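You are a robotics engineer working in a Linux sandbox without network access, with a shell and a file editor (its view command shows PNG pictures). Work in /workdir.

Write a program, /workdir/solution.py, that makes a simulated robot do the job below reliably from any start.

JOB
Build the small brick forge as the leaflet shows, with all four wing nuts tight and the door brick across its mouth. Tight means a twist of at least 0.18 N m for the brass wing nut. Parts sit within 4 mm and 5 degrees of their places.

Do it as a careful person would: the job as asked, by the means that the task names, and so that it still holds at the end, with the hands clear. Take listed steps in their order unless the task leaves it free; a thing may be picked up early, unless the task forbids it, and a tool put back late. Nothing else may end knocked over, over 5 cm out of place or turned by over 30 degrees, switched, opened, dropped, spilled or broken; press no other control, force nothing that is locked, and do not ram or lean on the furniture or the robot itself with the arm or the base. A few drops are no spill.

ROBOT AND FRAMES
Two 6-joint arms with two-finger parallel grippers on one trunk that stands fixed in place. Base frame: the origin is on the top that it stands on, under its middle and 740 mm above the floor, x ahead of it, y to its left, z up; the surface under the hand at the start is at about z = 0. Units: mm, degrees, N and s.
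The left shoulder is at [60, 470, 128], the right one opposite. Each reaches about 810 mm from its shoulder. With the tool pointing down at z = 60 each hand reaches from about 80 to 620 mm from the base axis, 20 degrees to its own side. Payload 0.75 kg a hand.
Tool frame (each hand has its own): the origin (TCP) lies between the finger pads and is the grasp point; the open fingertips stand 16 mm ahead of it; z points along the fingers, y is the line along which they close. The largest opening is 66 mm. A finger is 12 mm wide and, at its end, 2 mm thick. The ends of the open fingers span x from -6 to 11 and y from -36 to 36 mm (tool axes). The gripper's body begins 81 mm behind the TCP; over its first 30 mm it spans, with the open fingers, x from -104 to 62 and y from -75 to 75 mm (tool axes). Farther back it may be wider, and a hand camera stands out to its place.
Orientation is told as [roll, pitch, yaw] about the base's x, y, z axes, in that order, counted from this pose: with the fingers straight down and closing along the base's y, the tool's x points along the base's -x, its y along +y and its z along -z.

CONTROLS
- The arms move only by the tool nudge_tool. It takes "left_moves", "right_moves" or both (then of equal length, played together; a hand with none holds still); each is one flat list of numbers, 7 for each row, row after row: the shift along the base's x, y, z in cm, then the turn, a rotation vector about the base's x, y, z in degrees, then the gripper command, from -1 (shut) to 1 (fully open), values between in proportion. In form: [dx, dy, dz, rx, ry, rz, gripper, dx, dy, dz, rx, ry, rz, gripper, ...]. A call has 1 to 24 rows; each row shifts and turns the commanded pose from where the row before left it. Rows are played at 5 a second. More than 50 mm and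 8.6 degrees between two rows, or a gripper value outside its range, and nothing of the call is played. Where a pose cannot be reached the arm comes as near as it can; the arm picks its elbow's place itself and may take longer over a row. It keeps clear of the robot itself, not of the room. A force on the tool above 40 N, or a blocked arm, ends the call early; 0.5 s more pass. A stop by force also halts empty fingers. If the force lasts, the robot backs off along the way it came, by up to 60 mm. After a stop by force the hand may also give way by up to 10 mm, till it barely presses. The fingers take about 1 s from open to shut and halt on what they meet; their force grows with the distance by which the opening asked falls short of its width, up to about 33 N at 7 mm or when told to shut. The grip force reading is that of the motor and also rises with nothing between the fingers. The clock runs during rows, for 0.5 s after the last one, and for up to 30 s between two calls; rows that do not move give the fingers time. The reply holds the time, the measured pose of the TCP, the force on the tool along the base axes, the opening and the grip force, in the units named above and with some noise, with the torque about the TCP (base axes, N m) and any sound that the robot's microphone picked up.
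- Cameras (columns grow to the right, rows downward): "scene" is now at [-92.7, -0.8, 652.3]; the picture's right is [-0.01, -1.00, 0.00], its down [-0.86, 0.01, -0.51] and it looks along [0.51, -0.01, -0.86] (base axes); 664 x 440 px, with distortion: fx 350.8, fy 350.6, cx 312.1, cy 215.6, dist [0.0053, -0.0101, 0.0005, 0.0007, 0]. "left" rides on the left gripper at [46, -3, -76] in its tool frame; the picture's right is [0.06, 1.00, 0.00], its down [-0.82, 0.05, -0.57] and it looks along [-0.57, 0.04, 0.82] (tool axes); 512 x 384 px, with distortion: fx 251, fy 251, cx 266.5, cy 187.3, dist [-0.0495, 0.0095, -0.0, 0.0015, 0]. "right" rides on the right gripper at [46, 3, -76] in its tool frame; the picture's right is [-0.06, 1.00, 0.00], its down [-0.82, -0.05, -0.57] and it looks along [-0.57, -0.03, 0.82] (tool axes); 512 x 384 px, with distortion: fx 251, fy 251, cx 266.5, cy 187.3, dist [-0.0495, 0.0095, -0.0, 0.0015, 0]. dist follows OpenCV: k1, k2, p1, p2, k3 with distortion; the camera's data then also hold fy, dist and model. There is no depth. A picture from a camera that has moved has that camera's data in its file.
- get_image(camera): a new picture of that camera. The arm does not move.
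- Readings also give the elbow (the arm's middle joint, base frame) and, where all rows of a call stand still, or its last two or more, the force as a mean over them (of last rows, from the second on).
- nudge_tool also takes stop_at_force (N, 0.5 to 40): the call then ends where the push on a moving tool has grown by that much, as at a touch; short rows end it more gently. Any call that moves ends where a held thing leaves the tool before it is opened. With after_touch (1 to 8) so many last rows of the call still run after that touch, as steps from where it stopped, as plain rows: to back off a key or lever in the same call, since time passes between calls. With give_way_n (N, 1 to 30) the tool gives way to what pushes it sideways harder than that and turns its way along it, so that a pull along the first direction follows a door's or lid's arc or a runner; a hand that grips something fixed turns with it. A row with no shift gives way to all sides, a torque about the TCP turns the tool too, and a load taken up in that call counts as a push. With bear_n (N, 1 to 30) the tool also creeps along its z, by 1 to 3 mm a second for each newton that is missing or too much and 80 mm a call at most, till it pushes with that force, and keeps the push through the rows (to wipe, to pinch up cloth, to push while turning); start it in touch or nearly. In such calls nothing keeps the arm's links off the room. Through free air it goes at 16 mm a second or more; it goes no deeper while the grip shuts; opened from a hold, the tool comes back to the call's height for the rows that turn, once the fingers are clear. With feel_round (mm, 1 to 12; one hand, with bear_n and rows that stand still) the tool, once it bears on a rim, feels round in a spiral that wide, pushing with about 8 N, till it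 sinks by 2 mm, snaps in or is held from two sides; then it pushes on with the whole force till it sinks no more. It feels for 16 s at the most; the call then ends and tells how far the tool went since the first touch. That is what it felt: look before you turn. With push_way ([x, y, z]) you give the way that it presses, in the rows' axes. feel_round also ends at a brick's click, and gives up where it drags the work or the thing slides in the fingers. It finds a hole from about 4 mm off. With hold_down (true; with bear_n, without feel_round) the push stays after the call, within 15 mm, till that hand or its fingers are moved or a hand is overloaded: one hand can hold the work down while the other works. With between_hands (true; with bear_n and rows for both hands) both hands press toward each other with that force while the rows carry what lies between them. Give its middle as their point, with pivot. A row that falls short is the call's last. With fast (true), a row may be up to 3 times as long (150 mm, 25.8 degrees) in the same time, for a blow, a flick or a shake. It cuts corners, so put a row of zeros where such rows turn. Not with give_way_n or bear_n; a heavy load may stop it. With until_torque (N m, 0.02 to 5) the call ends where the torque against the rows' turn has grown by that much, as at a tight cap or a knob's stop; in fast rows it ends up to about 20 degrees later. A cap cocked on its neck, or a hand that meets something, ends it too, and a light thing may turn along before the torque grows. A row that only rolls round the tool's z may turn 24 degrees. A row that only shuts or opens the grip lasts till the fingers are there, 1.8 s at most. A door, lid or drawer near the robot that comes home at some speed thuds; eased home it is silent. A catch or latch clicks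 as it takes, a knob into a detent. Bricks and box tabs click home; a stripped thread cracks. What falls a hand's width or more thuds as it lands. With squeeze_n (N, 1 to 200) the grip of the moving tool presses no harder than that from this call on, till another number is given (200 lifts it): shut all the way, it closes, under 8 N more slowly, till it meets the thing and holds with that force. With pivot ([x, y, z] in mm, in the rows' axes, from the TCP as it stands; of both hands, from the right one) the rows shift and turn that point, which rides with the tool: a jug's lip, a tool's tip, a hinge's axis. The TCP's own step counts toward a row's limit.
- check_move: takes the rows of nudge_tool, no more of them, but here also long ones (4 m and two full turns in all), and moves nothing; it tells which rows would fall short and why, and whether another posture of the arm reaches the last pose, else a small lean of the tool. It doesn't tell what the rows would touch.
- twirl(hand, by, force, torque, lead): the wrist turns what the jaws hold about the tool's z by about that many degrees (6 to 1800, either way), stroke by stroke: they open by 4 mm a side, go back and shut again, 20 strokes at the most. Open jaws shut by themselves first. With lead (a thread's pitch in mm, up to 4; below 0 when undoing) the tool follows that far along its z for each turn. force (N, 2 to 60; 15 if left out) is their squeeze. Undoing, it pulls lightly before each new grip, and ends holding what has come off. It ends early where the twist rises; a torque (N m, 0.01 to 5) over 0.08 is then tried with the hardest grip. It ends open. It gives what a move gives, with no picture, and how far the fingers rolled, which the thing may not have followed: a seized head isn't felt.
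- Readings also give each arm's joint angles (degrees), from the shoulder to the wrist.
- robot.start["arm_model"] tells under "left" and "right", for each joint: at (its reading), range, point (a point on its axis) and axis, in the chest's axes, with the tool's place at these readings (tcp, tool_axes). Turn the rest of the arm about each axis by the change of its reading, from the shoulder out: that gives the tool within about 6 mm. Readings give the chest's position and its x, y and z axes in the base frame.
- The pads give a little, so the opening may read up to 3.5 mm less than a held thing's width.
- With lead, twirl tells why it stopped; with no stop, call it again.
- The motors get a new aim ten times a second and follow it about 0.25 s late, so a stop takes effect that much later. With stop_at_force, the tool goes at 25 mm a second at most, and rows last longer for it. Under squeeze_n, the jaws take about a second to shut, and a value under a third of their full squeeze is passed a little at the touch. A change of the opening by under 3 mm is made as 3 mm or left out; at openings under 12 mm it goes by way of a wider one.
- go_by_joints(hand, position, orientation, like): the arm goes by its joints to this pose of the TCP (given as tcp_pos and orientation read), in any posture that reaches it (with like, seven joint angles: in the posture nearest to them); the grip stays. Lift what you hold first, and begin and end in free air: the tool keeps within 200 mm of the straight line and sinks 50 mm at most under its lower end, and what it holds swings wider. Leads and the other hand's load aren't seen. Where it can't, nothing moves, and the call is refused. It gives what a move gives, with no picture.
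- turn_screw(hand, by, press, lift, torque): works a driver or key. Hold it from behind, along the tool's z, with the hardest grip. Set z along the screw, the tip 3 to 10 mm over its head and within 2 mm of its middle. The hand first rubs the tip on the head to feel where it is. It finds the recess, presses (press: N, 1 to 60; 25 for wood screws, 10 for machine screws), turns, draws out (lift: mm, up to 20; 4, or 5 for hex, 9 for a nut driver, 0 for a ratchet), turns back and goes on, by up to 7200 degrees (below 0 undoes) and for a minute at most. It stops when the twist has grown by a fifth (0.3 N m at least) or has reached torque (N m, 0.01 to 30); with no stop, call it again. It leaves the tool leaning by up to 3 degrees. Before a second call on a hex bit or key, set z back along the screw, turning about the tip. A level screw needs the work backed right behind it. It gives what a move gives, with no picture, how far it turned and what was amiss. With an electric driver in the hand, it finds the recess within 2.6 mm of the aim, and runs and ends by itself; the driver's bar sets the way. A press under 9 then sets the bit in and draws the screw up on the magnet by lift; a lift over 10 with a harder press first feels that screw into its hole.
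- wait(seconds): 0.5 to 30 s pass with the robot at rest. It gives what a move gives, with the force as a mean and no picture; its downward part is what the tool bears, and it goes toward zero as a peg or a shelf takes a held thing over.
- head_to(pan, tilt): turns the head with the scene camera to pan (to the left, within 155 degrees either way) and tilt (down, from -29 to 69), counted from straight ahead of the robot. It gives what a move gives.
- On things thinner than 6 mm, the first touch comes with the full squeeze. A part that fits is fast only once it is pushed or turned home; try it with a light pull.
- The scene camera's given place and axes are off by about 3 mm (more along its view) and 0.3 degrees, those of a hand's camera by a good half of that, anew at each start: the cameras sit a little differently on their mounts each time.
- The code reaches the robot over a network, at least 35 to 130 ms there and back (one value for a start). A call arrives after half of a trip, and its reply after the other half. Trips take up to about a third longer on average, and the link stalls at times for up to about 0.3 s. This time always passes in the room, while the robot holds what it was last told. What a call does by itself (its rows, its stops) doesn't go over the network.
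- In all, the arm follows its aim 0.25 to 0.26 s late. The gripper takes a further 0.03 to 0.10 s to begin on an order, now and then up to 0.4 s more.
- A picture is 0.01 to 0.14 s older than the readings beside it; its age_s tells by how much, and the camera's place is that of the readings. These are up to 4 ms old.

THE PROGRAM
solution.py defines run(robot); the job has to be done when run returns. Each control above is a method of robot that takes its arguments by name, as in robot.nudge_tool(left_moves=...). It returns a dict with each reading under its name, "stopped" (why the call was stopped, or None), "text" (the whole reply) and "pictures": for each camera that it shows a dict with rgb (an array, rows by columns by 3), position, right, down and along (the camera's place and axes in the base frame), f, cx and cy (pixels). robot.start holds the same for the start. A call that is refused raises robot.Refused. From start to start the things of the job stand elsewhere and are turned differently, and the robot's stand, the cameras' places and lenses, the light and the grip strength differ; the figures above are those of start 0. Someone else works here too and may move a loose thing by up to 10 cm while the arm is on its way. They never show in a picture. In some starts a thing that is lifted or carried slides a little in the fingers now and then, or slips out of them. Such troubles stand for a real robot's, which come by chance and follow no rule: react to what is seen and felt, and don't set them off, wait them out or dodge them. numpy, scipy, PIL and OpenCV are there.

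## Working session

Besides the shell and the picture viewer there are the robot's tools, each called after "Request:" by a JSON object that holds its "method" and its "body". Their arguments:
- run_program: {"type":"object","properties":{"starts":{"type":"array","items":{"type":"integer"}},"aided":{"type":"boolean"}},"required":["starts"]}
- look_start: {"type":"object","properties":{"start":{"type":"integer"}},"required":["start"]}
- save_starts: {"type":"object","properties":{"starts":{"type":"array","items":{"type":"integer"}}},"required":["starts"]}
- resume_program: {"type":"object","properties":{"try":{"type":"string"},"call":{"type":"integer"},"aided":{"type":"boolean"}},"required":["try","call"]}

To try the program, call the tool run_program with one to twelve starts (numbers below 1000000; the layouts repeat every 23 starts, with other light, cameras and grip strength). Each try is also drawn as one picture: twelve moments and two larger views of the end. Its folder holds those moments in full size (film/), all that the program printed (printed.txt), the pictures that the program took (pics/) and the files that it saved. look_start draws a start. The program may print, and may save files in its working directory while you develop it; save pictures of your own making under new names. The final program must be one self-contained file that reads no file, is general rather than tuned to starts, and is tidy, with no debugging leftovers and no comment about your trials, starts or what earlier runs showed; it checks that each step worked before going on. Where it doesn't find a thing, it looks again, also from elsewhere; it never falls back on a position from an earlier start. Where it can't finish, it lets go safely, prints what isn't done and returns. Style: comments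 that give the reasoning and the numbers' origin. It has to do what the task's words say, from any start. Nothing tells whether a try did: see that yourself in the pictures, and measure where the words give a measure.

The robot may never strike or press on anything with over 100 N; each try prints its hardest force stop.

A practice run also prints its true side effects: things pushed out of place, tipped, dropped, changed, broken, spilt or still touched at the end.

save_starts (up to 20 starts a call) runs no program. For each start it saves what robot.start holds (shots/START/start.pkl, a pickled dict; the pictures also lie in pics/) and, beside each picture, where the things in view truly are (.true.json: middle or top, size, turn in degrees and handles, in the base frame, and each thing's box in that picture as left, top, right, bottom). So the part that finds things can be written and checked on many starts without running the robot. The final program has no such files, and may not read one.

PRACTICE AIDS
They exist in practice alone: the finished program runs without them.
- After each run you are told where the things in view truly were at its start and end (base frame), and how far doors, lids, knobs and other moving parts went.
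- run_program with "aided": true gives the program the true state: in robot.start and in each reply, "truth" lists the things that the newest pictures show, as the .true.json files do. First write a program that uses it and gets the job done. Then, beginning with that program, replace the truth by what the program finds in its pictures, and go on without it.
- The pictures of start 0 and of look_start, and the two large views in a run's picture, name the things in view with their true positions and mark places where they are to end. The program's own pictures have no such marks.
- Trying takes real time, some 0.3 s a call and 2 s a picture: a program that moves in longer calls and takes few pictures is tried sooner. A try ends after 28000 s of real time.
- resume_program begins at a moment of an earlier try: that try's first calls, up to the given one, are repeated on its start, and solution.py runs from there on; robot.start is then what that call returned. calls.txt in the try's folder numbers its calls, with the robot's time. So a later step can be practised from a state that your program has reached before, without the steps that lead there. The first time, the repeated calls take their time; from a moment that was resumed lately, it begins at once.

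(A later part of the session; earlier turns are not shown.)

```bash
cd /workdir; cat src/40_arm.py; cat src/70_job.py
```

```text
# ---------------------------------------------------------------------------
# An arm: its chain, its errors, its bulk, and moving it in spite of the joints' friction.
# Joint angles are in degrees and turn the same way for both arms.
# ---------------------------------------------------------------------------

# Link sizes as arm_model gives them.
UPPER_ARM, FOREARM, HAND = np.array([59.55, 0, 300.0]), 300.0, 199.7
# The joints' ranges less some room for corrections. The elbow and the wrist stay bent, and
# one way only, so that each pose has one posture and no path meets a singularity.
STRAIGHT = 11.2  # the elbow's angle when the arm is stretched
LOW = np.array([-150, -95, 27, -165, 18, -168.0])
HIGH = np.array([150, 67, 168, 165, 122, 168.0])
# On the way the elbow stays bent by this much: the rows' errors of a few mm must not stretch the arm.
BENT = 38.0
# A joint stops within about this of where its friction should stop it.
SCATTER = np.array([0.06, 0.18, 0.12, 0.06, 0.07, 0.07])
OPEN = 66.0
TIPS = 16 * Z  # the point between the fingertips, in the tool's frame
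UNTURNED = np.diag([-1.0, 1, -1])  # the tool's axes at orientation [0, 0, 0]
# The two edges of a finger that outline it for the hand's camera, from its pad, in the tool's axes.
FINGER_EDGES = (((-0.06, -0.75, 16.27), (-28.12, 6.71, -65.53)), ((7.1, 2.65, 20.24), (17.44, 24.49, -31.09)))


def chain(q):
    """The tool's pose from the shoulder, and each joint's axis and a point on it."""
    a = np.asarray(q) * DEG
    turret = rot(Z * a[0])
    elbow = turret @ rot(Y * a[1]) @ UPPER_ARM
    forearm = turret @ rot(Y * (a[1] + a[2] - math.pi / 2))
    wrist = elbow + FOREARM * forearm[:, 0]
    fork = forearm @ rot(X * a[3]) @ rot(Y * a[4])
    tool = pose(wrist + HAND * fork[:, 0], fork @ rot(X * a[5]) @ rot(Y * math.pi / 2))
    axes = np.array([Z, turret[:, 1], turret[:, 1], forearm[:, 0], fork[:, 1], fork[:, 0]])
    return tool, axes, np.array([0 * Z, 0 * Z, elbow, wrist, wrist, wrist])


def aim_for(q, ways=0):
    """The aims that just move the joints on from q in these ways (1, -1, or 0 to rest). Weight pulls
    a joint off its aim, and friction holds it within a band; at the shoulder both grow with the reach."""
    out = norm(chain(q)[2][3, :2]) / 500
    return q + [0, -1.1 * out, -0.45, 0, 0, 0] + ways * np.array([0.17, 0.35 + 0.45 * out, 0.42, 0.15, 0.24, 0.2])


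def solve_chain(T):
    """The angles that bring the tool to a pose given from the shoulder; a straight arm if it is too far."""
    wrist = T[:3, 3] - HAND * T[:3, 2]
    upper, crook = norm(UPPER_ARM), math.atan2(UPPER_ARM[0], UPPER_ARM[2])
    bend = math.acos(min(1, max(-1, (wrist @ wrist - upper ** 2 - FOREARM ** 2) / (2 * upper * FOREARM))))
    swing = math.atan2(wrist[1], wrist[0])
    lean = (math.atan2(math.hypot(wrist[0], wrist[1]), wrist[2]) - crook
            - math.atan2(FOREARM * math.sin(bend), upper + FOREARM * math.cos(bend)))
    M = (rot(Z * swing) @ rot(Y * (lean + bend + crook - math.pi / 2))).T @ T[:3, :3] @ rot(-Y * math.pi / 2)
    return np.array([swing, lean, bend + crook, math.atan2(M[1, 0], -M[2, 0]),
                     math.acos(min(1, max(-1, M[0, 0]))), math.atan2(M[0, 1], M[0, 2])]) / DEG


@functools.lru_cache(None)
def gripper(width):
    """The rail, racks, camera, bracket, motor and fingers in the tool's frame, measured on pictures of a hand."""
    bracket = [[(x, -y, front), (x, y, front), (x, y, back), (x, -y, back)]
               for x, y, front, back in ((-32, 76, -81, -112), (-110, 29, -100, -150))]
    solids = [box((-32, 32), (-76, 76), (-112, -81), 9), box((-18, 18), (-32, 32), (-81, -72), 9),
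              box((32, 63), (-20, 20), (-110, -76), 9), Solid(*bracket, 10), box((-36, 36), (-46, 46), (-190, -112), 15)]
    for s in (1, -1):
        def ring(x, y, z):
            return [(a * x, s * (width / 2 + b), z) for a, b in ((-1, y[0]), (1, y[0]), (1, y[1]), (-1, y[1]))]
        solids += [Solid(ring(6, (0, 2.5), 16), ring(30, (3, 26), -52)), Solid(ring(30, (3, 26), -52), ring(30, (3, 36), -81), 9)]
    return Shape(solids)


def finger_outlines(width):
    """Convex clouds, in the tool's frame, that cover what the hand's camera sees of the fingers."""
    blade = [(6.7, -0.7, 16.8), (-4.5, -0.7, 16), (6.7, 2.5, 16.8), (12.5, 4, -31), (13.5, 27, -33), (-30, 5, -54), (-30, 40, -60)]
    knuckle = [(x, y, z) for x, z in ((17, -40), (28, -48), (28, -60), (18, -62)) for y in (4, 19)]
    root = [(x, y, z) for x, z in ((19, -58), (-30, -54), (-30, -72), (19, -70)) for y in (4.5, 28)]
    return [(np.array(cloud) + Y * width / 2) * [1, s, 1] for cloud in (blade, knuckle, root) for s in (1, -1)]


def find_mount(picture, mount, width, random):
    """Where a hand's camera truly sits, from the outline of its own fingers, and how much of that outline fits."""
    sides = [(np.array(edge) + Y * width / 2) * [1, s, 1] for edge in FINGER_EDGES for s in (1, -1)]
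    edges = types.SimpleNamespace(points=np.vstack([a + np.linspace(0.05, 0.85, 20)[:, None] * (b - a) for a, b in sides]),
                                  tangents=np.repeat([unit(b - a) for a, b in sides], 20, axis=0))
    for mm, blur in ((2.2, 6), (0.8, 3), (0.4, 1.5)):
        mounts = twisted_many(mount, random.normal(size=(2000, 6)) * [mm, mm, mm, 0, 0, 0])
        pixels, normals, _ = picture.outline(edges, np.linalg.inv(mounts), slice(None))
        mount = mounts[picture.edge_support(pixels, normals, blur).mean(1).argmax()]
    for reach in (3, 2, 1.5):
        pixels, normals, Q = picture.outline(edges, inv(mount), slice(None))
        offsets, strengths = picture.find_edges(pixels, normals, reach)
        weights = np.clip((strengths - 0.15) / 0.4, 0, 1) / (1 + (offsets / (0.25 * reach)) ** 2) ** 2
        A = -np.einsum("ni,nij->nj", normals, picture.slopes(Q)) @ mount[:3, :3].T
        mount = pose(np.linalg.solve(A.T @ (A * weights[:, None]) + np.eye(3), A.T @ (weights * offsets))) @ mount
    return mount, np.sort((weights > 0.2).reshape(4, -1).mean(1))[1]


class Trouble(Exception):
    """A step did not come off as planned."""


class Missing(Trouble):
    """A part is nowhere to be seen."""


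class Arm:
    ERRORS = 18  # joint offsets, the shoulder's twist, and a twist of the tool that fades as the arm moves on

    def __init__(self, robot, side):
        self.robot, self.side = robot, side
        self.shoulder = np.array([60.0, 470.0 if side == "left" else -470.0, 128.0])
        self.offsets, self.mounting, self.drift = np.zeros(6), np.zeros(6), np.zeros(6)
        self.at = None  # where these errors lie in the world's state
        self.read(robot.start)
        self.forget_aim()
        self.opening = OPEN
        self.load, self.grip = None, None

    def forget_aim(self):
        """Rows only shift the robot's commanded pose, which is never told. It is guessed, as joint angles."""
        self.aim, self.aim_spread = aim_for(self.q), np.diag((4 * SCATTER) ** 2)

    def read(self, reply):
        R = Rotation.from_euler("xyz", reply[self.side + "_orientation"], degrees=True).as_matrix()
        self.told = pose(reply[self.side + "_tcp_pos"], R @ UNTURNED)
        self.q = solve_chain(pose(-self.shoulder) @ self.told)
        self.width = reply[self.side + "_width"]
        self.reply = reply

    def root(self):
        return twisted(pose(self.shoulder), self.mounting)

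    def tool_at(self, q):
        """Where the tool truly is when the joints read q."""
        return twisted(self.root() @ chain(q + self.offsets)[0], self.drift)

    @property
    def T(self):
        return self.tool_at(self.q)

    def angles_for(self, T):
        return solve_chain(inv(self.root()) @ twisted(T, -self.drift)) - self.offsets

    def reach(self, T):
        """The readings at which the tool is truly at T, or None where it cannot get there."""
        q = self.angles_for(T)
        return q if (q > LOW).all() and (q < HIGH).all() else None

    def joint_twists(self, q):
        """The tool's twist about the origin for one degree of each joint."""
        _, axes, points = chain(q + self.offsets)
        root = self.root()
        axes = axes @ root[:3, :3].T
        return np.vstack([np.cross(move(root, points), axes).T, axes.T]) * DEG

    def slopes(self, size):
        J = np.zeros((6, size))
        J[:, self.at] = np.hstack([self.joint_twists(self.q), lever(self.shoulder), lever(self.T[:3, 3])])
        return J

    def correct(self, step):
        self.offsets, self.mounting, self.drift = np.split(np.r_[self.offsets, self.mounting, self.drift] + step, 3)

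    def balls(self, q):
        """The middles of balls of 45 mm radius that cover the upper arm, forearm and wrist."""
        tool, _, points = chain(q)
        elbow, wrist = points[2], points[3]
        return self.shoulder + np.vstack([np.linspace(0.4 * elbow, elbow, 4), np.linspace(elbow, wrist, 8)[1:],
                                          wrist + 45 * tool[:3, 2]])

    def call(self, name, **arguments):
        reply = getattr(self.robot, name)(**arguments)
        self.read(reply)
        return reply

    def play(self, aims, pace=40.0, rests=1, **options):
        """Takes the joints' aim through a list of angles, at most pace mm a row. Returns why it stopped early."""
        rows, here = [], self.aim
        for aim in aims:
            far, angle = np.max([gap(chain(here + (aim - here) * s)[0], chain(here + (aim - here) * (s + 0.1))[0])
                                 for s in (0, 0.45, 0.9)], 0) * 10
            rolling = np.abs(aim - here)[:5].max() < 1e-6
            # The straighter the elbow, the larger the force that its friction at speed is taken for.
            elbow_pace = 11 * math.sin(np.clip(min(here[2], aim[2]) - STRAIGHT, 12, 90) * DEG)
            count = math.ceil(max(1, far / pace, angle / (min(20, pace / 2) if rolling else min(7.8, pace / 3)),
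                                  abs(aim[2] - here[2]) / elbow_pace))
            poses = [chain(q)[0] for q in np.linspace(here, aim, count + 1)]
            rows += [twist_between(a, b) / [10, 10, 10, DEG, DEG, DEG] for a, b in zip(poses, poses[1:])]
            here = aim
        # Each row is carried out with an error of about 0.5 mm, which stays in the commanded pose.
        wander = np.linalg.inv(lever(-self.tool_at(here)[:3, 3]) @ self.joint_twists(np.maximum(here, LOW - 10)))
        self.aim, self.aim_spread = here, self.aim_spread + len(rows) * wander @ spread(0.5, 0.06) @ wander.T
        rows += [np.zeros(6)] * rests
        for first in range(0, len(rows), 24):
            moves = [float(v) for row in rows[first:first + 24] for v in (*row, 2 * self.opening / OPEN - 1)]
            reply = self.call("nudge_tool", **{self.side + "_moves": moves}, **options)
            if reply["stopped"] or "out of reach" in reply["text"]:
                self.forget_aim()  # the robot goes on from about where the arm is
                return reply["stopped"] or "out of reach"
        return None

    def follow(self, path, pace=40.0, free=True):
        """Leads the joints along a list of angles, each with its aim ahead by its friction."""
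        aims, ways = [], np.zeros(6)
        for last, q in zip([self.q, *path], path):
            before, ways = ways, np.clip((q - last) / 0.04, -1, 1)
            if pace < 20 and np.abs(aim_for(q, ways) - aim_for(q, before)).max() > 0.2:
                aims.append(aim_for(last, ways))
            aims.append(aim_for(q, ways))
        stopped = self.play(aims, pace)
        if stopped:
            raise Trouble(f"the {self.side} arm was stopped: {stopped}")
        if free:
            self.learn_aim(self.q - last, ways, len(path) == 1)

    def learn_aim(self, step, ways, single):
        """A joint that has moved has its aim at the edge of its band; one that stuck has it inside."""
        moved = (np.abs(step) > 0.12) & (single | (step * ways > 0))
        inside = np.clip(self.aim, aim_for(self.q, -0.7), aim_for(self.q, 0.7))
        stuck = ~moved & (np.abs(ways) == 1) & single
        off = np.where(moved, aim_for(self.q, np.sign(step)), inside) - self.aim
        H, S = np.eye(6)[moved | stuck], self.aim_spread
        gain = S @ H.T @ np.linalg.inv(H @ (S + np.diag(0.5 * SCATTER ** 2)) @ H.T)
        self.aim, self.aim_spread = self.aim + gain @ H @ off, S - gain @ H @ S + np.diag(0.3 * SCATTER ** 2)

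    def miss(self, goal, point=(0, 0, 0)):
        """The twist from the tool to a goal, told at a point of the tool's frame."""
        return twist_between(self.T @ pose(point), goal @ pose(point))

    def settle(self, goal, slack, point=(0, 0, 0), tries=8):
        """Brings the tool to a pose. slack is the miss that is just allowed at the point, for each
        part of a twist (mm, degrees). Returns the miss as a multiple of the slack."""
        weights = 1 / (np.asarray(slack, float) * [1, 1, 1, DEG, DEG, DEG])
        for attempt in range(tries + 1):
            miss = weights * self.miss(goal, point)
            # Friction alone reads up to 9 N upward; more than 16 means that the hand rests on something.
            if np.abs(miss).max() < 1 or attempt == tries or self.reply[self.side + "_contact_force"][2] > 16:
                return np.abs(miss).max()
            J = weights[:, None] * lever(-move(self.T, point)) @ self.joint_twists(self.q)
            # Each joint that is moved adds its own scatter, so only those are moved that earn it.
            best, step = np.inf, None
            for chosen in itertools.islice(itertools.product((False, True), repeat=6), 1, None):
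                chosen = np.array(chosen)
                part = np.linalg.lstsq(J[:, chosen], miss, rcond=None)[0]
                cost = ((miss - J[:, chosen] @ part) ** 2).sum() + ((J * SCATTER)[:, chosen] ** 2).sum() + (part ** 2).sum() / 50
                if cost < best:
                    best, step = cost, np.zeros(6)
                    step[chosen] = part
            self.follow([self.q + step])

    def line(self, goal, step=12.0):
        """The angles along a straight line from the tool to a pose."""
        here = self.T
        twist = twist_between(here, goal)
        count = max(1, math.ceil(max(norm(twist[:3]), 200 * norm(twist[3:])) / step))
        return [self.angles_for(twisted(here, twist * (i + 1) / count)) for i in range(count)]

    def arc(self, centre, goal):
        """The angles along a way to a pose that swings round the upright line through a centre."""
        angle = twist_between(self.T, goal)[5] / DEG
        rest = twist_between(self.T, about(centre, -angle) @ goal)
        shares = np.linspace(0, 1, 2 + int(abs(angle) / 10))[1:]
        return [self.angles_for(about(centre, angle * s) @ twisted(self.T, rest * s)) for s in shares]

    def levelled(self, q, up):
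        """The angles that leave the wrist where q has it and turn a direction of the tool upward, as far as they can."""
        T = chain(q)[0]
        wrist, up = move(T, -HAND * Z), T[:3, :3] @ unit(up)
        T = pose(wrist, rot(unit(np.cross(up, Z)) * math.acos(min(1, up[2])))) @ pose(-wrist) @ T
        return np.r_[q[:3], np.clip(solve_chain(T), LOW, HIGH)[3:]]

    def dipped(self, q, depth):
        """The angles after the tool has sunk by a depth with the shoulder's pitch alone. The other
        joints then stay held by their friction, so this short move adds no sideways scatter."""
        twist = lever(-self.tool_at(q)[:3, 3]) @ self.joint_twists(q)[:, 1]
        return q - np.eye(6)[1] * depth / twist[2]

    def short_of(self, T, depth):
        """The pose from which a dip by this depth ends at T."""
        return self.tool_at(self.dipped(self.angles_for(T), -depth))

    def dip(self, depth, pace=9.0, free=False):
        self.follow([self.dipped(self.q, depth)], pace, free)

    def roll(self, angle, **options):
        """Turns the last joint alone to an angle. Returns why it stopped early."""
        return self.play([np.r_[self.aim[:5], angle]], **options)

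    def set_aim(self, aim):
        """Goes to an aim that is told outright, which clears what the rows' errors have added up to."""
        T = pose(self.shoulder) @ chain(aim)[0]
        mirror = [-1, 1, 1, -1, 1, -1] if self.side == "left" else 1
        try:
            stopped = self.call("go_by_joints", hand=self.side, position=T[:3, 3].tolist(), like=np.insert(aim * mirror, 2, 0).tolist(),
                                orientation=Rotation.from_matrix(T[:3, :3] @ UNTURNED).as_euler("xyz", degrees=True).tolist())["stopped"]
            self.forget_aim()
            self.aim = self.aim if stopped else aim
        except self.robot.Refused:
            stopped = self.play([np.r_[aim[:5], self.aim[5]], aim])
        if stopped:
            raise Trouble(f"the {self.side} arm was stopped: {stopped}")

    def bend_elbow(self):
        """From straight the elbow might bend either way, so the wrist is drawn in with the posture told."""
        if self.reply[self.side + "_joint angles"][3] < STRAIGHT + 9:
            inward = unit(self.shoulder - move(self.told, -HAND * Z))
            self.set_aim(aim_for(solve_chain(pose(10 * inward + 5 * Z - self.shoulder) @ self.told)))

    @property
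    def twist(self):
        """The torque (N m) with which the hand turns something clockwise."""
        return -self.told[:3, 2] @ self.reply[self.side + "_wrist_torque"]

    def is_empty(self):
        return self.width < self.opening + 3

    def set_opening(self, width):
        self.opening = min(OPEN, max(0.0, width))
        self.play([], rests=2)
# ---------------------------------------------------------------------------
# Moving the hands through free air, and keeping track of where things are.
# ---------------------------------------------------------------------------

# How a part may sit in the fingers, in the tool's axes: the pads fix it across, but not along them.
IN_HAND = spread((1.5, 0.7, 1.5), (1.0, 2.5, 1.0))
CARRIED = spread((1.0, 0.1, 1.0), (0.3, 1.5, 0.3))
TWISTED = spread(0, (1.5, 0, 2.5))  # a nut held by its wing tips can also turn askew
SLID = spread((6, 1.5, 6), (3, 14, 3))  # about the pads
SWUNG = spread((2.5, 0.7, 2.5), (7, 12, 10))  # the door's knob is a ball, which can turn any way


class Scout:
    def __init__(self, robot):
        self.robot = robot
        self.world = World(robot)
        self.plan = Planner(self.world)
        self.attempt = None  # the arm that is at work, and the pose that it makes for
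        self.vanished = False  # whether a thing has gone from its place since the last survey

    def travel(self, arm, T, opening=None):
        """Takes a hand through free air to a pose."""
        goal = arm.reach(T)
        if goal is None:
            raise Trouble(f"the {arm.side} arm does not reach that far")
        if opening is not None:
            arm.opening = opening
        arm.follow(self.plan.path(arm, goal, arm.width if arm.load else max(arm.width, arm.opening)), 30 if arm.load else 42)

    def park(self, arm):
        side = np.sign(arm.shoulder[1])
        T = grip_at((230, 540 * side, 270), 180 + 25 * side, 0, 0)
        if gap(arm.T, T)[0] > 40 and not arm.load:
            self.travel(arm, T)

    def make_way(self, arm):
        for other in self.world.arms:
            if other is not arm:
                self.park(other)

    def rise(self, arm, height):
        """Straight up by a height, or as much of it as the arm can."""
        heights = [h for h in np.linspace(height, 0, 9) if arm.reach(raised(arm.T, h)) is not None]
        if heights and heights[0] > 1:
            arm.follow(arm.line(raised(arm.T, heights[0])), 14)

    def lift_clear(self, arm, least):
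        """Straight up till the hand and its load are free of rods, holder and neighbours."""
        obstacles, load = self.plan.obstacles(), arm.load and (arm.load.shape, arm.load.local)
        free = (h for h in range(least, 160, 8)
                if self.plan.room(arm, arm.angles_for(raised(arm.T, h)), arm.width, obstacles, 8, load) > 7)
        self.rise(arm, next(free, least))

    def missing(self):
        return [kind for kind in KINDS if len(self.world.known(kind)) < kind.count]

    def blends_in(self, load):
        """Over the base, whose colour it has, the door's edges are fainter than those of its shadow."""
        return load.kind is DOOR and norm(load.T[:2, 3] - self.world.base.T[:2, 3]) < 150

    def look(self, arm):
        """A picture from a hand. What it holds may have slid, and is then sought more widely."""
        world, load = self.world, arm.load
        if load and not self.blends_in(load):
            world.loosen(load, CARRIED + (load.kind is NUT) * TWISTED)
        picture = world.look(arm.side)
        if world.known(BASE) and norm(arm.T[:2, 3] - world.base.T[:2, 3]) < 130:
            world.follow_forge(picture, [(4, 2)])
        if load and picture.supports.get(load, 0) < 0.55:
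            about_pads = lever(10 * Z - load.local[:3, 3])
            world.loosen(load, about_pads @ (SWUNG if load.kind is DOOR else SLID) @ about_pads.T)
            picture.supports.update(world.fit(picture, [load]))
        self.review(picture)
        return picture

    def review(self, picture):
        for thing in self.world.known():
            if thing.doubts and thing in picture.supports and thing.parent is None and thing is not self.world.base:
                self.refind(picture, thing)
        if NUT in self.missing():
            self.world.spot_nuts(picture)

    def refind(self, picture, thing):
        """Looks for a thing near where it was: someone may have moved it by 10 cm. If it is not
        found but its colour is still there, it stays in the map as something to keep clear of."""
        world, kind, was = self.world, thing.kind, thing.T
        world.lose(thing)
        if world.detect(picture, [kind], was[:3, 3], 120 + kind.shape.radius, usual=False):
            return
        if world.tint(picture, kind, inv(picture.eye.T) @ was) > 0.5:
            world.set_down(thing, was, 3, 4)
        else:
            self.vanished = True

    def glance(self):
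        """A picture from the head, to notice what has been moved."""
        self.review(self.world.look("scene"))
        if self.vanished or self.world.base.doubts:
            self.survey()

    def survey(self):
        """Three pictures from the head, with the arms out of the way. Clear finds go first, so that
        they can account for their pixels before the doubtful ones are weighed."""
        world, pictures = self.world, []
        for arm in world.arms:
            self.park(arm)
        for pan in (28, -28, 0):
            self.robot.head_to(pan=pan, tilt=55)
            pictures.insert(0, world.look("scene"))
            if world.base.doubts:
                world.follow_forge(pictures[0], [(8, 3), (25, 8), (50, 15), (70, 25)])
            for thing in world.known():
                if thing.doubts and thing.parent is None and thing is not world.base:
                    world.lose(thing)
        # The holder's wood differs little from the table's, so it needs less merit.
        for kinds, least, usual in (([BASE, LEAFLET], 0.5, True), (KINDS, 0.75, True), (KINDS, 0.75, True),
                                    (KINDS, 0.62, False), ([HOLDER], 0.38, True)):
            for picture in pictures:
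                world.recall(picture)
                world.detect(picture, [kind for kind in kinds if kind is not NUT], usual=usual, least=least)
        for picture in pictures:
            world.recall(picture)
            world.spot_nuts(picture)
        self.vanished = False

    def view(self, arm, point, height):
        """Shows a hand's camera a point from about a height over it."""
        for rise, lean, aside in itertools.product((0, 50), (0, -15, 15, -30, 30), (150, -150, 90, -90, 30, -30)):
            T = grip_at(point, heading_of(point - arm.shoulder) + aside, lean, 0)
            camera = T @ self.world.eyes[arm.side].local
            # The fingers hide the lower half of the picture, so the point is put above its middle.
            sight = unit(camera[:3, 2] - 0.3 * camera[:3, 1])
            T = pose(point + sight * (height + rise + 76) / sight[2] - camera[:3, 3]) @ T
            q = arm.reach(T)
            if q is not None and self.plan.strain(q) < 1 and self.plan.room(arm, q, OPEN, self.plan.obstacles(), 35) >= 35:
                self.make_way(arm)
                self.travel(arm, T, OPEN)
                return self.look(arm)
        return None

    def view_by_either(self, point, *heights):
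        """Like view, by the nearer hand that can."""
        arms = sorted(self.world.arms, key=lambda arm: norm(arm.shoulder - point))
        return next(filter(None, (self.view(arm, point, height) for height in heights for arm in arms)), None)

    def calibrate(self):
        """Each hand looks at its side of the table, which tells its errors before it comes near anything."""
        for arm in self.world.arms:
            side = np.sign(arm.shoulder[1])
            for x, y in ((280, 330), (420, 200), (260, 110)):
                picture = self.view(arm, np.array([x, side * y, 0.0]), 215)
                if picture:
                    self.world.detect(picture, [kind for kind in self.missing() if kind is not NUT], least=0.7)

    def loose(self, kind):
        return [thing for thing in self.world.known(kind) if not thing.built_in]

    def look_for(self, point, kinds, usual=True):
        """Looks at a point of the table with a hand. Every look spots missing nuts by itself."""
        picture = self.view_by_either(point, 170)
        if picture:
            self.world.detect(picture, [kind for kind in kinds if kind is not NUT], usual=usual, least=0.7 if usual else 0.6)

    def seek(self, kind):
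        """Looks for a missing part: from the head, then with the hands over the whole table."""
        self.survey()
        places = [np.array([x, y, 0.0]) for x in (120, 330, 540) for y in range(-600, 601, 200)]
        # What the head cannot see lies behind other things, most of all behind the forge.
        places.sort(key=lambda p: norm(p - self.world.base.T[:3, 3] - 170 * X) if self.world.known(BASE) else 0)
        for point in places:
            if self.loose(kind):
                return
            self.look_for(point, [kind], usual=False)
        if not self.loose(kind):
            raise Missing(f"no loose {kind.name} is to be seen")

    def inspect(self, thing):
        """Has a hand look closely at a part of which only the place is known."""
        kind, was, spot = thing.kind, thing.T, thing.T[:3, 3] * [1, 1, 0]
        picture = self.view_by_either(spot, *((60, 140) if kind is NUT else (150,)))
        self.world.lose(thing)
        if picture and self.world.detect(picture, [kind], spot, 20 + 1.2 * kind.shape.radius, usual=False):
            return
        if not self.search_forge(thing, was):
            if picture:
                self.world.spot_nuts(picture)
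            raise Trouble(f"the {kind.name} is not where it was seen")

    def search_forge(self, thing, was):
        """Looks on the forge, from more and more sides, for a part that was lost near it. Returns whether it is there."""
        world, middle = self.world, self.world.base.T[:2, 3]
        if thing.kind is NUT or norm(was[:2, 3] - middle) > 140 + thing.shape.radius:
            return False
        for arm in world.arms:
            self.park(arm)
        pictures = [world.freeze(world.look("scene"))]
        for spot, arm in itertools.product((was[:2, 3], middle - 90 * world.base.T[:2, 0]), world.arms):
            picture = self.view(arm, np.r_[spot, 90], 180)
            if picture:
                pictures.append(world.freeze(picture))
                if len(pictures) > 2 and world.find_fallen(pictures, thing, was):
                    return True
        return False
```

```bash
cd /workdir; cat src/60_plan.py
```

```text
# ---------------------------------------------------------------------------
# Planning: grips, chains of pick and place, and paths that keep clear of everything known.
# ---------------------------------------------------------------------------

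DOWN = turn(X, 180)  # a tool that points down, its camera towards +x
RACK = Shape([box((-48, 48), (-30, 30), (-14.5, -2.5), 12)])  # about a strap that lies on it
BERTH = Shape([cone(0, 0, (0, 20), (190, 190), 20)])  # the room that is kept free for a hand to work in
HOVER = 50.0  # how far over its grip a hand stops to look
# Openings: the fingers stand either side of a nut's boss and push its wings, or pass round the wings.
FORK, PAST_WINGS = 17.0, 42.0
FIRST_TURN = 45.0  # a thread takes within 30 degrees

# tool: its pose in the part's frame; width: what the fingers close on; spread: what they must clear on the way.
Grip = collections.namedtuple("Grip", "tool width spread cost")
# tool: the pose of the hand; opening: of the fingers there; drop: how far the part is let go over its place.
Stop = collections.namedtuple("Stop", "arm grip tool opening drop cost")
# A place in the forge or on the table. gate: the height over it from which the part has to be lined up,
# or 0 for a part that is nearly there already.
Goal = collections.namedtuple("Goal", "T gate final")
# A push with shut fingers: the hand's pose before it, the stroke, and where the part is expected to end.
Shove = collections.namedtuple("Shove", "arm tool stroke outcome")


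def grip_at(point, heading, lean, depth):
    """A tool over a point, which lies depth mm ahead of the TCP. It leans about the line of closing,
    towards its camera if lean is positive."""
    return pose(point) @ turn(Z, heading) @ turn(Y, lean) @ DOWN @ pose((0, 0, -depth))


def astride(foot, R, clear=3.5):
    """A tool with the axes R whose fingers stand round the nut with this foot. Its axis goes through the
    top of the boss; the fingertips reach as low as they can and stay this clear of the strap as they turn."""
    axis = R[:, 2]
    tips = max(foot[2] + 3, STRAP_TOP + clear + 12.5 * norm(axis[:2]))
    return pose(foot + 8 * Z + axis * (tips - foot[2] - 8) / axis[2], R) @ pose(-TIPS)


def is_lying(kind, T):
    return abs(T[2, 2]) < 0.7 if kind is not NUT else T[2, 2] < 0.7


def is_askew(arm):
    """A nut that is held by its wing tips and has turned by some degrees goes on turning till it snaps out."""
    return arm.load.kind is NUT and abs(arm.load.local[1, 0]) < math.cos(6 * DEG)


@functools.lru_cache(None)
def grips(kind, lying):
    """The ways to hold a part. Upright costs least; a lean brings the wrist nearer to the shoulder."""
    found = []
    if kind is NUT and lying:
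        # By the wing tips, with the lower corner of the fingertips down on the table; a finger between the
        # wings would wedge there. Where nothing else reaches, the fingers may stand a little askew.
        for heading, skew_by, lean in itertools.product((90, -90), (0, 12, -12), (0, 12, -12, 25, -25, 38, -38, 44, -44, 54, -54)):
            T = grip_at(move(NUT_LYING, (0, 0, 12)), heading + skew_by, lean, 13.5) @ pose((-2.5 * math.sin(lean * DEG), 0, 0))
            T = raised(T, 0.3 - move(T, [(6, 0, 16), (-6, 0, 16)])[:, 2].min())
            cost = abs(lean) / 40 + (heading < 0) * 0.5 + (abs(lean) > 50) + abs(skew_by) / 3
            found.append(Grip(inv(NUT_LYING) @ T, 33, 33, cost))
    elif kind is NUT:
        # The pads cover the last 11 mm of the fingers; a wing tip that rides on their rear edge tilts the nut.
        found = [Grip(grip_at((0, 0, 12), heading, lean, 12), 33, 33, abs(lean) / 8)
                 for heading in (90, -90) for lean in (0, -8, 8, -16, 16, -24, 24)]
    elif kind is BURNER:  # by the tube between collar and bell, with the camera above so that it sees the foot
        found = [Grip(grip_at((0, 0, 79), heading, lean, 9.5), 21, 38, (lean + 60) ** 2 / 100)
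                 for heading in range(0, 360, 15) for lean in (-60, -52, -68)]
    elif kind is DOOR:  # by the knob
        found = [Grip(grip_at((0, 0, 67), heading, lean, 9), 18.8, 18.8, abs(lean) / 25 + (lean > 0) * 0.5 + (heading % 180 != 90) * 0.3)
                 for heading in range(0, 360, 15) for lean in (0, -20, 20, -35, 35, -50, -62, 62, 72)]
    elif lying:  # a brick on its side is taken near its upper edge, so that it can be tipped
        _, width, height = kind.shape.high - kind.shape.low
        found = [Grip(inv(kind.rests[1]) @ grip_at((0, 0, width - 8), heading, lean, 8), height, height, abs(lean) / 20)
                 for heading in (0, 180) for lean in (0, -15, 15, -30, 30)]
    else:
        _, width, height = kind.shape.high - kind.shape.low
        # A part with holes is held off its middle, so that the camera looks straight down the nearer hole.
        aside = {WALL: 14, ROOF: 20, STRAP: 18}.get(kind, 0)
        # The fingertips end this far under the top: as low as the neighbours in the forge allow.
        sunk = {WALL: (24, 18), SHORT: (22, 15, 10), SOCKET: (19,), STRAP: (7.5, 4.6)}.get(kind, (24,))
        depth = 13 if kind is STRAP else 8
        for heading, lean, tips in itertools.product((0, 180), (0, -8, 8, -12, 12, -17, 17, -25, 25, -35, 35, -45), sunk):
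            T = turn(Z, heading) @ grip_at((aside, 0, height / 2 - tips + 16 - depth), 0, lean, depth)
            if kind is STRAP:
                T = raised(T, height / 2 - tips - move(T, [(6, 0, 16), (-6, 0, 16)])[:, 2].min())
            found.append(Grip(T, width, width, abs(lean) / (8 if kind is STRAP else 20) + (lean > 0) * 0.3 + (sunk[0] - tips) / 4))
    return sorted(found, key=lambda grip: grip.cost)


def forge_goal(kind, T):
    """The goal for a part whose place is T, with what stands in its way: rods, neighbours or the lip."""
    foot = T[2, 3] + kind.shape.low[2]
    top = {SHORT: foot + 32, SOCKET: 134, BURNER: 158, DOOR: 46}.get(kind, ROD_TOP)
    return Goal(T, top - foot, True)


class Planner:
    def __init__(self, world):
        self.world = world
        self.mishaps = []  # (arm, pose of its tool) where something went wrong

    def obstacles(self, *but):
        found = [(t.shape, t.T) for t in self.world.known() if t not in but and t.parent not in self.world.arms]
        # A burner that was lost from sight may still stand there.
        found += [(t.shape, t.last_seen) for t in self.world.things if t.kind is BURNER and t.local is None and t.last_seen is not None]
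        return found + [(RACK, T) for T in self.world.rack if not any(t.kind is STRAP for t in but)] + [(FIXTURES, np.eye(4))]

    def room(self, arm, q, opening, obstacles, enough, load=None, table=True):
        """The least distance of the hand, the forearm and a load (shape, pose in the hand) from the obstacles."""
        T = arm.tool_at(q)
        hand = gripper(round(opening))
        bodies = [(hand, T)] + ([(load[0], T @ load[1])] if load else [])
        room = enough
        for shape, at in bodies:
            heights = move(at, shape.corners)[:, 2]
            if not table and heights.min() > -0.1:  # the fingertips may just reach it
                heights = heights[shape.corners[:, 2] < -70] - 3
            room = min(room, heights.min())
            for other in obstacles:
                room = min(room, clearance(shape, at, *other, enough))
        balls = arm.balls(q)[3:]
        room = min(room, balls[:, 2].min() - 45)
        for shape, at in obstacles:
            if norm(balls - move(at, shape.middle), axis=1).min() < shape.radius + 45 + enough:
                room = min(room, shape.distance(move(inv(at), balls)).min() - 45)
        return room

    def within(self, arm, T):
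        """A quick test of whether the wrist can be near this pose at all."""
        return norm(T[:3, 3] - HAND * T[:3, 2] - arm.shoulder) < 612

    def strain(self, *postures):
        """A cost for working near the end of a joint's range, where there is little room to correct."""
        return max(np.clip(1 - np.minimum(q - LOW, HIGH - q) / [10, 8, 16, 20, 14, 15], 0, 1).sum() for q in postures) * 2

    def risk(self, arm, tool):
        """A cost for each time that something went wrong with the hand at about this pose, and for
        coming near the robot itself, which stops its hands up to 28 mm short of its body."""
        crowding = max(0, 28 - clearance(gripper(40), tool, FIXTURES, np.eye(4), 28))
        return crowding / 3 + 2 * sum(other is arm and max(gap(tool, T)) < 15 for other, T in self.mishaps)

    def take_hold(self, arm, kind, T, grip, obstacles):
        """The stop at which an arm can take a part at T with this grip, or None."""
        tool = T @ grip.tool
        postures = self.within(arm, raised(tool, 20)) and [arm.reach(raised(tool, h)) for h in (0, HOVER - 15)]
        if not postures or any(q is None for q in postures):
            return None
        for penalty, extra in ((0, 20), (0.3, 12), (1.0, 7)):
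            opening = min(OPEN, grip.spread + extra)
            if self.room(arm, postures[0], opening, obstacles, 8, table=False) > (5 if extra > 7 else 1.5):
                on_the_way = min(self.room(arm, q, opening, obstacles, 8) for q in (arm.angles_for(raised(tool, 17)), postures[1]))
                if on_the_way > (3 if extra > 7 else 1.2):
                    cost = grip.cost + penalty + 6 * (on_the_way <= 3)
                    return Stop(arm, grip, tool, opening, 0, cost + self.strain(*postures) + self.risk(arm, tool))
        return None

    def set_in(self, arm, kind, goal, grip, obstacles, margin=2.4):
        """The stop at which an arm with this grip can let go of a part at a goal, or None."""
        tool = goal.T @ grip.tool
        entry = self.entry(kind, goal, tool)
        postures = self.within(arm, entry) and [arm.reach(tool), arm.reach(entry)]
        if postures and kind is NUT and goal.final:
            postures.append(arm.reach(about(goal.T, -FIRST_TURN - 5 * margin) @ raised(tool, goal.gate)))
        if not postures or any(q is None for q in postures):
            return None
        opening = min(OPEN, grip.spread + (7 if kind is DOOR else 9))
        if kind is DOOR and margin < 2:  # at a pinch the opening fingers may brush the roof, which is clamped by then
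            margin -= 1.2
        # Where the hand would meet the rods, or its fingertips what lies under a strap, it lets go a little early.
        most = {WALL: 15, SHORT: 15, STRAP: 9}.get(kind, 0) if goal.final else 13
        for drop in (0, *range(3, most + 1, 2)):
            q = arm.reach(raised(tool, drop))
            if q is not None and self.room(arm, q, opening, obstacles, 8, table=False) > margin + (0 if goal.final else 3.6):
                way = [arm.angles_for(raised(tool, h)) for h in np.linspace(drop, entry[2, 3] - tool[2, 3], 4)[1:]]
                if min(self.room(arm, q, opening, obstacles, 8) for q in way) > margin:
                    cost = drop / (10 if kind in (WALL, STRAP) else 3 if goal.final else 1)
                    return Stop(arm, grip, tool, opening, drop, cost + self.strain(*postures) + self.risk(arm, tool))
        return None

    def entry(self, kind, goal, tool):
        """Where the way in begins: over everything that the part has to pass."""
        if kind is DOOR and goal.final:
            return pose(-18 * self.world.base.T[:3, 0]) @ raised(tool, 30)
        return raised(tool, goal.gate + (12 if kind in (NUT, SHORT) else 32 if kind is SOCKET and goal.final else 18))

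    def turned(self, kind, goal):
        """The goal in each turn of the part that comes to the same."""
        if not goal.final:
            return [goal]
        angles = range(0, 360, 15) if kind in (NUT, BURNER) else (0, 180)
        return [goal._replace(T=goal.T @ turn(Z, angle)) for angle in angles]

    def picks(self, kind, T, obstacles, choices, most=None):
        stops = (self.take_hold(arm, kind, T, grip, obstacles) for arm, grip in choices)
        return sorted(itertools.islice(filter(None, stops), most), key=lambda stop: stop.cost)

    def holds(self, thing, obstacles, most):
        """The better ways to take a part where it lies."""
        choices = [(arm, grip) for grip in grips(thing.kind, is_lying(thing.kind, thing.T)) for arm in self.world.arms]
        return self.picks(thing.kind, thing.T, obstacles, choices, most)

    def effort(self, kind, T, obstacles):
        """The cost of the best way to take a part at T, and 9 at the most."""
        best = 9
        for grip, arm in itertools.product(grips(kind, is_lying(kind, T)), self.world.arms):
            stop = grip.cost < best and self.take_hold(arm, kind, T, grip, obstacles)
            best = min(best, stop.cost) if stop else best
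        return best

    def is_awkward(self, thing, *without):
        return not thing.sketchy and self.effort(thing.kind, thing.T, self.obstacles(thing, *without)) > 7

    def aside(self, thing, reserved):
        """A way to put a part elsewhere on the table, clear of some reserved (shape, pose)."""
        obstacles = self.obstacles(thing)
        return self.relay(thing, self.holds(thing, obstacles, 30), [], obstacles + reserved)

    def endings(self, kind, goal, obstacles, margin=2.4):
        """The better ways to hold a part as it goes to its goal, each as (stop, turn of the goal)."""
        found, tried = [], {}
        for grip, arm in itertools.product(grips(kind, False), self.world.arms):
            if found and grip.cost > 2.5 + min(stop.cost + stop.grip.cost for stop, _ in found):
                break
            stops = []
            for end in self.turned(kind, goal):
                key = arm, tuple(np.round(end.T @ grip.tool, 2).ravel())  # other grips and turns give the same pose
                if key not in tried:
                    tried[key] = self.set_in(arm, kind, end, grip, obstacles, margin)
                if tried[key]:
                    stops.append((tried[key]._replace(grip=grip), end))
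            found += sorted(stops, key=lambda pair: pair[0].cost)[:1]
        return found

    def route(self, thing, goal):
        """The first pick and place of the cheapest way to bring a part to its goal: (cost, pick, goal, place)."""
        kind, obstacles = thing.kind, self.obstacles(thing)
        endings = self.endings(kind, goal, obstacles) or self.endings(kind, goal, obstacles, 1.2)
        onward = [(stop.arm, stop.grip, stop.cost) for stop, _ in endings]
        if thing.parent in self.world.arms:
            pick = self.as_held(thing.parent)
            direct = [(place.cost, pick, end, place) for end in self.turned(kind, goal)
                      for place in [self.set_in(pick.arm, kind, end, pick.grip, obstacles, 0.6)] if place]
            if direct and not is_askew(pick.arm) and thing.failures % 3 != 2:  # a grip that has failed twice is changed
                return min(direct, key=lambda way: way[0])
            return self.relay(thing, [pick], onward, obstacles)
        if not endings:
            return None
        lying = is_lying(kind, thing.T)
        direct = [(pick.cost + place.cost, pick, end, place) for place, end in ([] if lying and kind.righted is not None else endings)
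                  for pick in self.picks(kind, thing.T, obstacles, [(place.arm, place.grip)])]
        best = min(direct, key=lambda way: way[0], default=None)
        if best and best[0] < 3 + min(grip.cost + cost for _, grip, cost in onward):
            return best
        relay = self.relay(thing, self.holds(thing, obstacles, 30), onward, obstacles)
        return min(filter(None, (best, relay)), key=lambda way: way[0], default=None)

    def touch_up(self, thing, goal):
        """A way, like that of route, to shift a part that sits just beside its place without taking it out."""
        end = min(self.turned(thing.kind, goal), key=lambda end: gap(end.T, thing.T)[1])._replace(gate=0)
        if thing.kind not in UNGUIDED or thing.parent is not self.world.base or max(gap(end.T, thing.T)) > 15:
            return None
        obstacles = self.obstacles(thing)
        ways = [(pick.cost + place.cost + place.drop, pick, end, place) for pick in self.holds(thing, obstacles, 30)
                for place in [self.set_in(pick.arm, thing.kind, end, pick.grip, obstacles, 1.2)] if place]
        return min(ways, key=lambda way: way[0], default=None)

    def as_held(self, arm):
        return Stop(arm, arm.grip._replace(tool=inv(arm.load.local)), arm.T, 0, 0, 0)

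    def relay(self, thing, picks, onward, obstacles):
        """A way to stand a part on the table for another grip. One that lies is taken with the hand leaning
        one way and let go with the opposite lean; where there is no room for that, it is first laid down elsewhere."""
        def from_above(T, grip):
            return T is not None and (T @ grip.tool)[2, 2] < (-0.25 if kind is DOOR else -0.4)
        kind, arms = thing.kind, self.world.arms
        if not onward or thing.parent in arms or is_lying(kind, thing.T):
            onward = onward + [(arm, grip, 2) for arm in arms for grip in grips(kind, False)[:2]]
        ways = [(kind.upright, kind.upright, onward), (kind.righted, kind.upright, onward)]
        if kind.righted is not None:
            lying, to_go = kind.rests[kind is not NUT], 3.5 + min(grip.cost + cost for _, grip, cost in onward)
            ways.append((raised(lying, 1), lying, [(arm, grip, to_go) for arm in arms for grip in grips(kind, True)
                                                   if from_above(kind.righted, grip) and any(arm is pick.arm for pick in picks)]))
        best = None
        for let_go, rest, later in ways:
            ready = [pick for pick in picks if from_above(let_go, pick.grip)]
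            if ready and (best is None or best[1].cost > ready[0].cost + 2):
                way = self.by_way_of_table(kind, thing.T, ready, let_go, rest, later, obstacles)
                best = min(filter(None, (best, way)), key=lambda way: way[0], default=None)
        return best

    def fork(self, nut):
        """The arm and the tool's axes for screwing a nut down, leaning no more than the reach calls for."""
        rod, ways = np.r_[nut.T[:2, 3], ROD_TOP], []
        obstacles = self.obstacles(nut, *(thing for thing in self.world.forge() if thing.kind is not NUT))
        for arm, lean, aside in itertools.product(self.world.arms, range(0, 28, 2), (0, 30, -30)):
            T = grip_at(rod, heading_of(rod - arm.shoulder) + aside, -lean, 16)
            q = np.r_[arm.angles_for(T)[:5], 0]
            if (q > LOW).all() and (q < HIGH).all():
                cost = lean / 10 + abs(aside) / 60 + np.clip((44 - q[2]) / 12, 0, 3)
                ways.append((cost + self.strain(q) + self.risk(arm, pose(rod)), arm, q))
        for _, arm, q in sorted(ways, key=lambda way: way[0]):
            if all(self.room(arm, np.r_[q[:5], roll], PAST_WINGS, obstacles, 12) > 10 for roll in range(-160, 121, 20)):
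                return arm, arm.tool_at(q)[:3, :3]
        raise Trouble("no hand has room to turn the wing nut")

    def shove(self, thing):
        """The best of many pushes that move and turn a part, which no hand can take, till one can."""
        kind, random, obstacles = thing.kind, self.world.random, self.obstacles(thing)
        shape, hand = kind.shape, gripper(0)
        skin = move(thing.T, shape.skin)
        middle = move(thing.T, kind.core.mean(0))
        before = [min(12, clearance(shape, thing.T, *other, 12) - 0.5) for other in obstacles]
        found = []
        for _ in range(4000):
            arm, way = self.world.arms[random.integers(2)], rot(Z * random.uniform(-math.pi, math.pi))[:, 0]
            across, length = np.cross(Z, way), random.uniform(20, 60 if kind is NUT else 90)
            line = middle + across * random.uniform(-0.8, 0.8) * ((skin - middle) @ across).max() - np.outer(np.arange(shape.radius, 0, -1), way)
            inside = shape.distance(move(inv(thing.T), line))
            first = (inside < 1).argmax()
            if inside[first] >= 1 or (kind is not NUT and inside[first - 1] - inside[first] < 0.85):
                continue  # it would miss, or slide along a face that it meets at over 30 degrees
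            touch = line[first]
            lean = random.uniform(-45, 45)
            tool = grip_at(touch, random.uniform(0, 360), lean, 16)
            tool = raised(tool, max(1.5, middle[2] - 6) - move(tool, hand.corners)[:, 2].min())
            if not self.within(arm, raised(tool, 30)):
                continue
            # The leaning fingers overhang their tips, and touch that much sooner.
            back = next((b for b in range(8, 40, 4) if clearance(hand, pose(-b * way) @ tool, shape, thing.T, 6) > 5), None)
            # A part that slides on the table turns as if its friction acted at 0.55 of its radius.
            arm_of_push = (touch - middle) * [1, 1, 0]
            angle = np.cross(arm_of_push, way)[2] * length / ((0.55 * shape.radius) ** 2 + arm_of_push @ arm_of_push) / DEG
            if back is None or abs(angle) > 50:
                continue
            tool, stroke = pose(-back * way) @ tool, way * (length + 6)
            postures = [arm.reach(pose(stroke * s + Z * h) @ tool) for s, h in ((0, 0), (0.5, 0), (1, 0), (0, 40), (1, 40))]
            if any(q is None for q in postures) or any(self.room(arm, q, 0, obstacles, 8, table=False) < 5 for q in postures):
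                continue
            stages = [pose(way * length * s) @ about(pose(touch), angle * s) @ thing.T for s in (0.3, 0.6, 1)]
            if any(clearance(shape, T, *other, 12) < least for T in stages for other, least in zip(obstacles, before)):
                continue
            outcomes = [about(stages[-1], miss) @ stages[-1] for miss in np.array([-1, 0, 1]) * (30 if kind is NUT else 12)]
            cost = sum(self.effort(kind, T, obstacles) for T in outcomes) / 3
            cost += max(0, min(norm(stages[-1][:3, 3] - a.shoulder) for a in self.world.arms) - 550) / 25
            found.append((cost + length / 100 + back / 10 + self.strain(*postures) + self.risk(arm, tool), Shove(arm, tool, stroke, stages[-1])))
            if len(found) == 50:
                break
        return min(found, key=lambda pair: pair[0])[1] if found else None

    def spots(self):
        """Poses on the table in random order."""
        for _ in range(6000):
            x, y, yaw = self.world.random.uniform((70, -420, -180), (560, 420, 180))
            if self.world.random.random() < 0.6:  # both arms reach only the strip along the middle
                y /= 2
            yield flat(x, y, 0, yaw)

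    def by_way_of_table(self, kind, T, picks, let_go, rest, onward, obstacles):
        """A spot on the table where one of these picks can put the part, for one of the onward grips to take it."""
        onward = sorted(onward, key=lambda choice: choice[1].cost + choice[2])
        best, tested = None, 0
        for spot in self.spots():
            there, goal = spot @ rest, Goal(spot @ let_go, 8, False)
            givers = [pick for pick in picks if self.within(pick.arm, raised(goal.T @ pick.grip.tool, 45))]
            takers = givers and [choice for choice in onward if self.within(choice[0], raised(there @ choice[1].tool, 50))]
            if not takers:
                continue
            cost = 2 + norm(spot[:2, 3] - T[:2, 3]) / 500
            if best and cost + givers[0].cost + takers[0][1].cost + takers[0][2] > best[0] - 0.1:
                continue
            room = min(clearance(kind.shape, there, *other, 40) for other in obstacles)
            if room < (22 if kind is NUT else 10):
                continue
            cost += (40 - room) / 30
            give = next(((pick, stop) for pick in givers[:8]
                         for stop in [self.set_in(pick.arm, kind, goal, pick.grip, obstacles)] if stop), None)
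            take = give and next((stop.cost + more for arm, grip, more in takers[:10]
                                  for stop in [self.take_hold(arm, kind, there, grip, obstacles)] if stop), None)
            if take is not None and (best is None or cost + give[0].cost + give[1].cost + take < best[0]):
                best = cost + give[0].cost + give[1].cost + take, give[0], goal, give[1]
            tested += 1
            if tested > (60 if best else 400):
                break
        return best

    def path(self, arm, goal, opening):
        """Joint angles that lead from where the arm is to a goal. The door hangs by a ball and
        swings round in the fingers when it is tipped by some 35 degrees, so it is kept level where it can be."""
        way = arm.load and arm.load.kind is DOOR and self.find_path(arm, goal, opening, True)
        way = way or self.find_path(arm, goal, opening, False)
        if not way:
            raise Trouble(f"no clear path for the {arm.side} arm")
        return way

    def find_path(self, arm, goal, opening, level):
        """A path that stays 22 mm clear of everything but at its two ends, or None."""
        obstacles = self.obstacles()
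        for other in self.world.arms:
            if other is not arm:
                obstacles.append((gripper(OPEN), other.T))
        load = arm.load and (arm.load.shape, arm.load.local)
        ends = [(arm.tool_at(q)[:3, 3], min(22, self.room(arm, q, opening, obstacles, 22, load)) - 1.5) for q in (arm.q, goal)]

        def upward(q):
            return chain(q)[0][2, :3]

        def stages(a, b):
            count = math.ceil((np.abs(b - a) * DEG * [550, 550, 400, 220, 220, 120]).sum() / 22) + 1
            if not level:
                return np.linspace(a, b, count)
            return np.array([arm.levelled(q, up) for q, up in zip(np.linspace(a, b, count), np.linspace(upward(a), upward(b), count))])

        def free(a, b, most=22):
            postures = stages(a, b)
            if np.abs(np.diff(postures, axis=0)).max(initial=0) > 20:  # a joint would have to go the other way round
                return False
            for i in sorted(range(len(postures)), key=lambda i: abs(i / len(postures) - 0.5) * 7 % 1):
                here = arm.tool_at(postures[i])[:3, 3]
                need = min([most] + [room + 0.25 * max(0, norm(here - end) - 25) for end, room in ends])
                if self.room(arm, postures[i], opening, obstacles, 22, load) < need - 0.01:
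                    return False
            return True

        def through(way):
            return [q for a, b in zip(way, way[1:]) for q in (stages(a, b)[::-4][::-1] if level else [b])]

        def over(q, height):
            """Straight up from q; where the arm is too short for that, the wrist draws in as it rises."""
            T = raised(arm.tool_at(q), height)
            inward = unit((arm.shoulder - T[:3, 3]) * [1, 1, 0])
            tries = (arm.reach(twisted(T, np.r_[inward * pull, np.cross(Z, inward) * lean * DEG]))
                     for lean, pull in ((0, 0), (5, 0), (10, 0), (16, 0), (22, 10), (25, 40), (25, 90)))
            up = next((up for up in tries if up is not None and up[2] > min(BENT, q[2] + 2)), q)
            return arm.levelled(up, upward(q)) if level else up

        if free(arm.q, goal):
            return through([arm.q, goal])
        starts, finishes = [[arm.q]], [[goal]]
        for height in (30, 60, 95, 135, 180):
            for ways, (_, room) in zip((starts, finishes), ends):
                up = over(ways[0][0], height)
                if free(ways[-1][-1], up, min(room, 10)):
                    ways.append(ways[-1] + [up])
            for a, b in itertools.product(starts[-2:], finishes[-2:]):
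                if free(a[-1], b[-1]):
                    return through(a + b[::-1])
        for _ in range(150):
            a, b = (ways[self.world.random.integers(len(ways))] for ways in (starts, finishes))
            via = a[-1] + (b[-1] - a[-1]) * self.world.random.random() + self.world.random.normal(size=6) * [15, 12, 15, 10, 10, 30]
            via = np.clip(via - [0, 12, 0, 0, 0, 0], LOW + [6, 6, BENT - LOW[2], 6, 10, 6], HIGH - 6)
            via = arm.levelled(via, upward(goal)) if level else via
            if free(a[-1], via) and free(via, b[-1]):
                return through(a + [via] + b[::-1])
        return None
```

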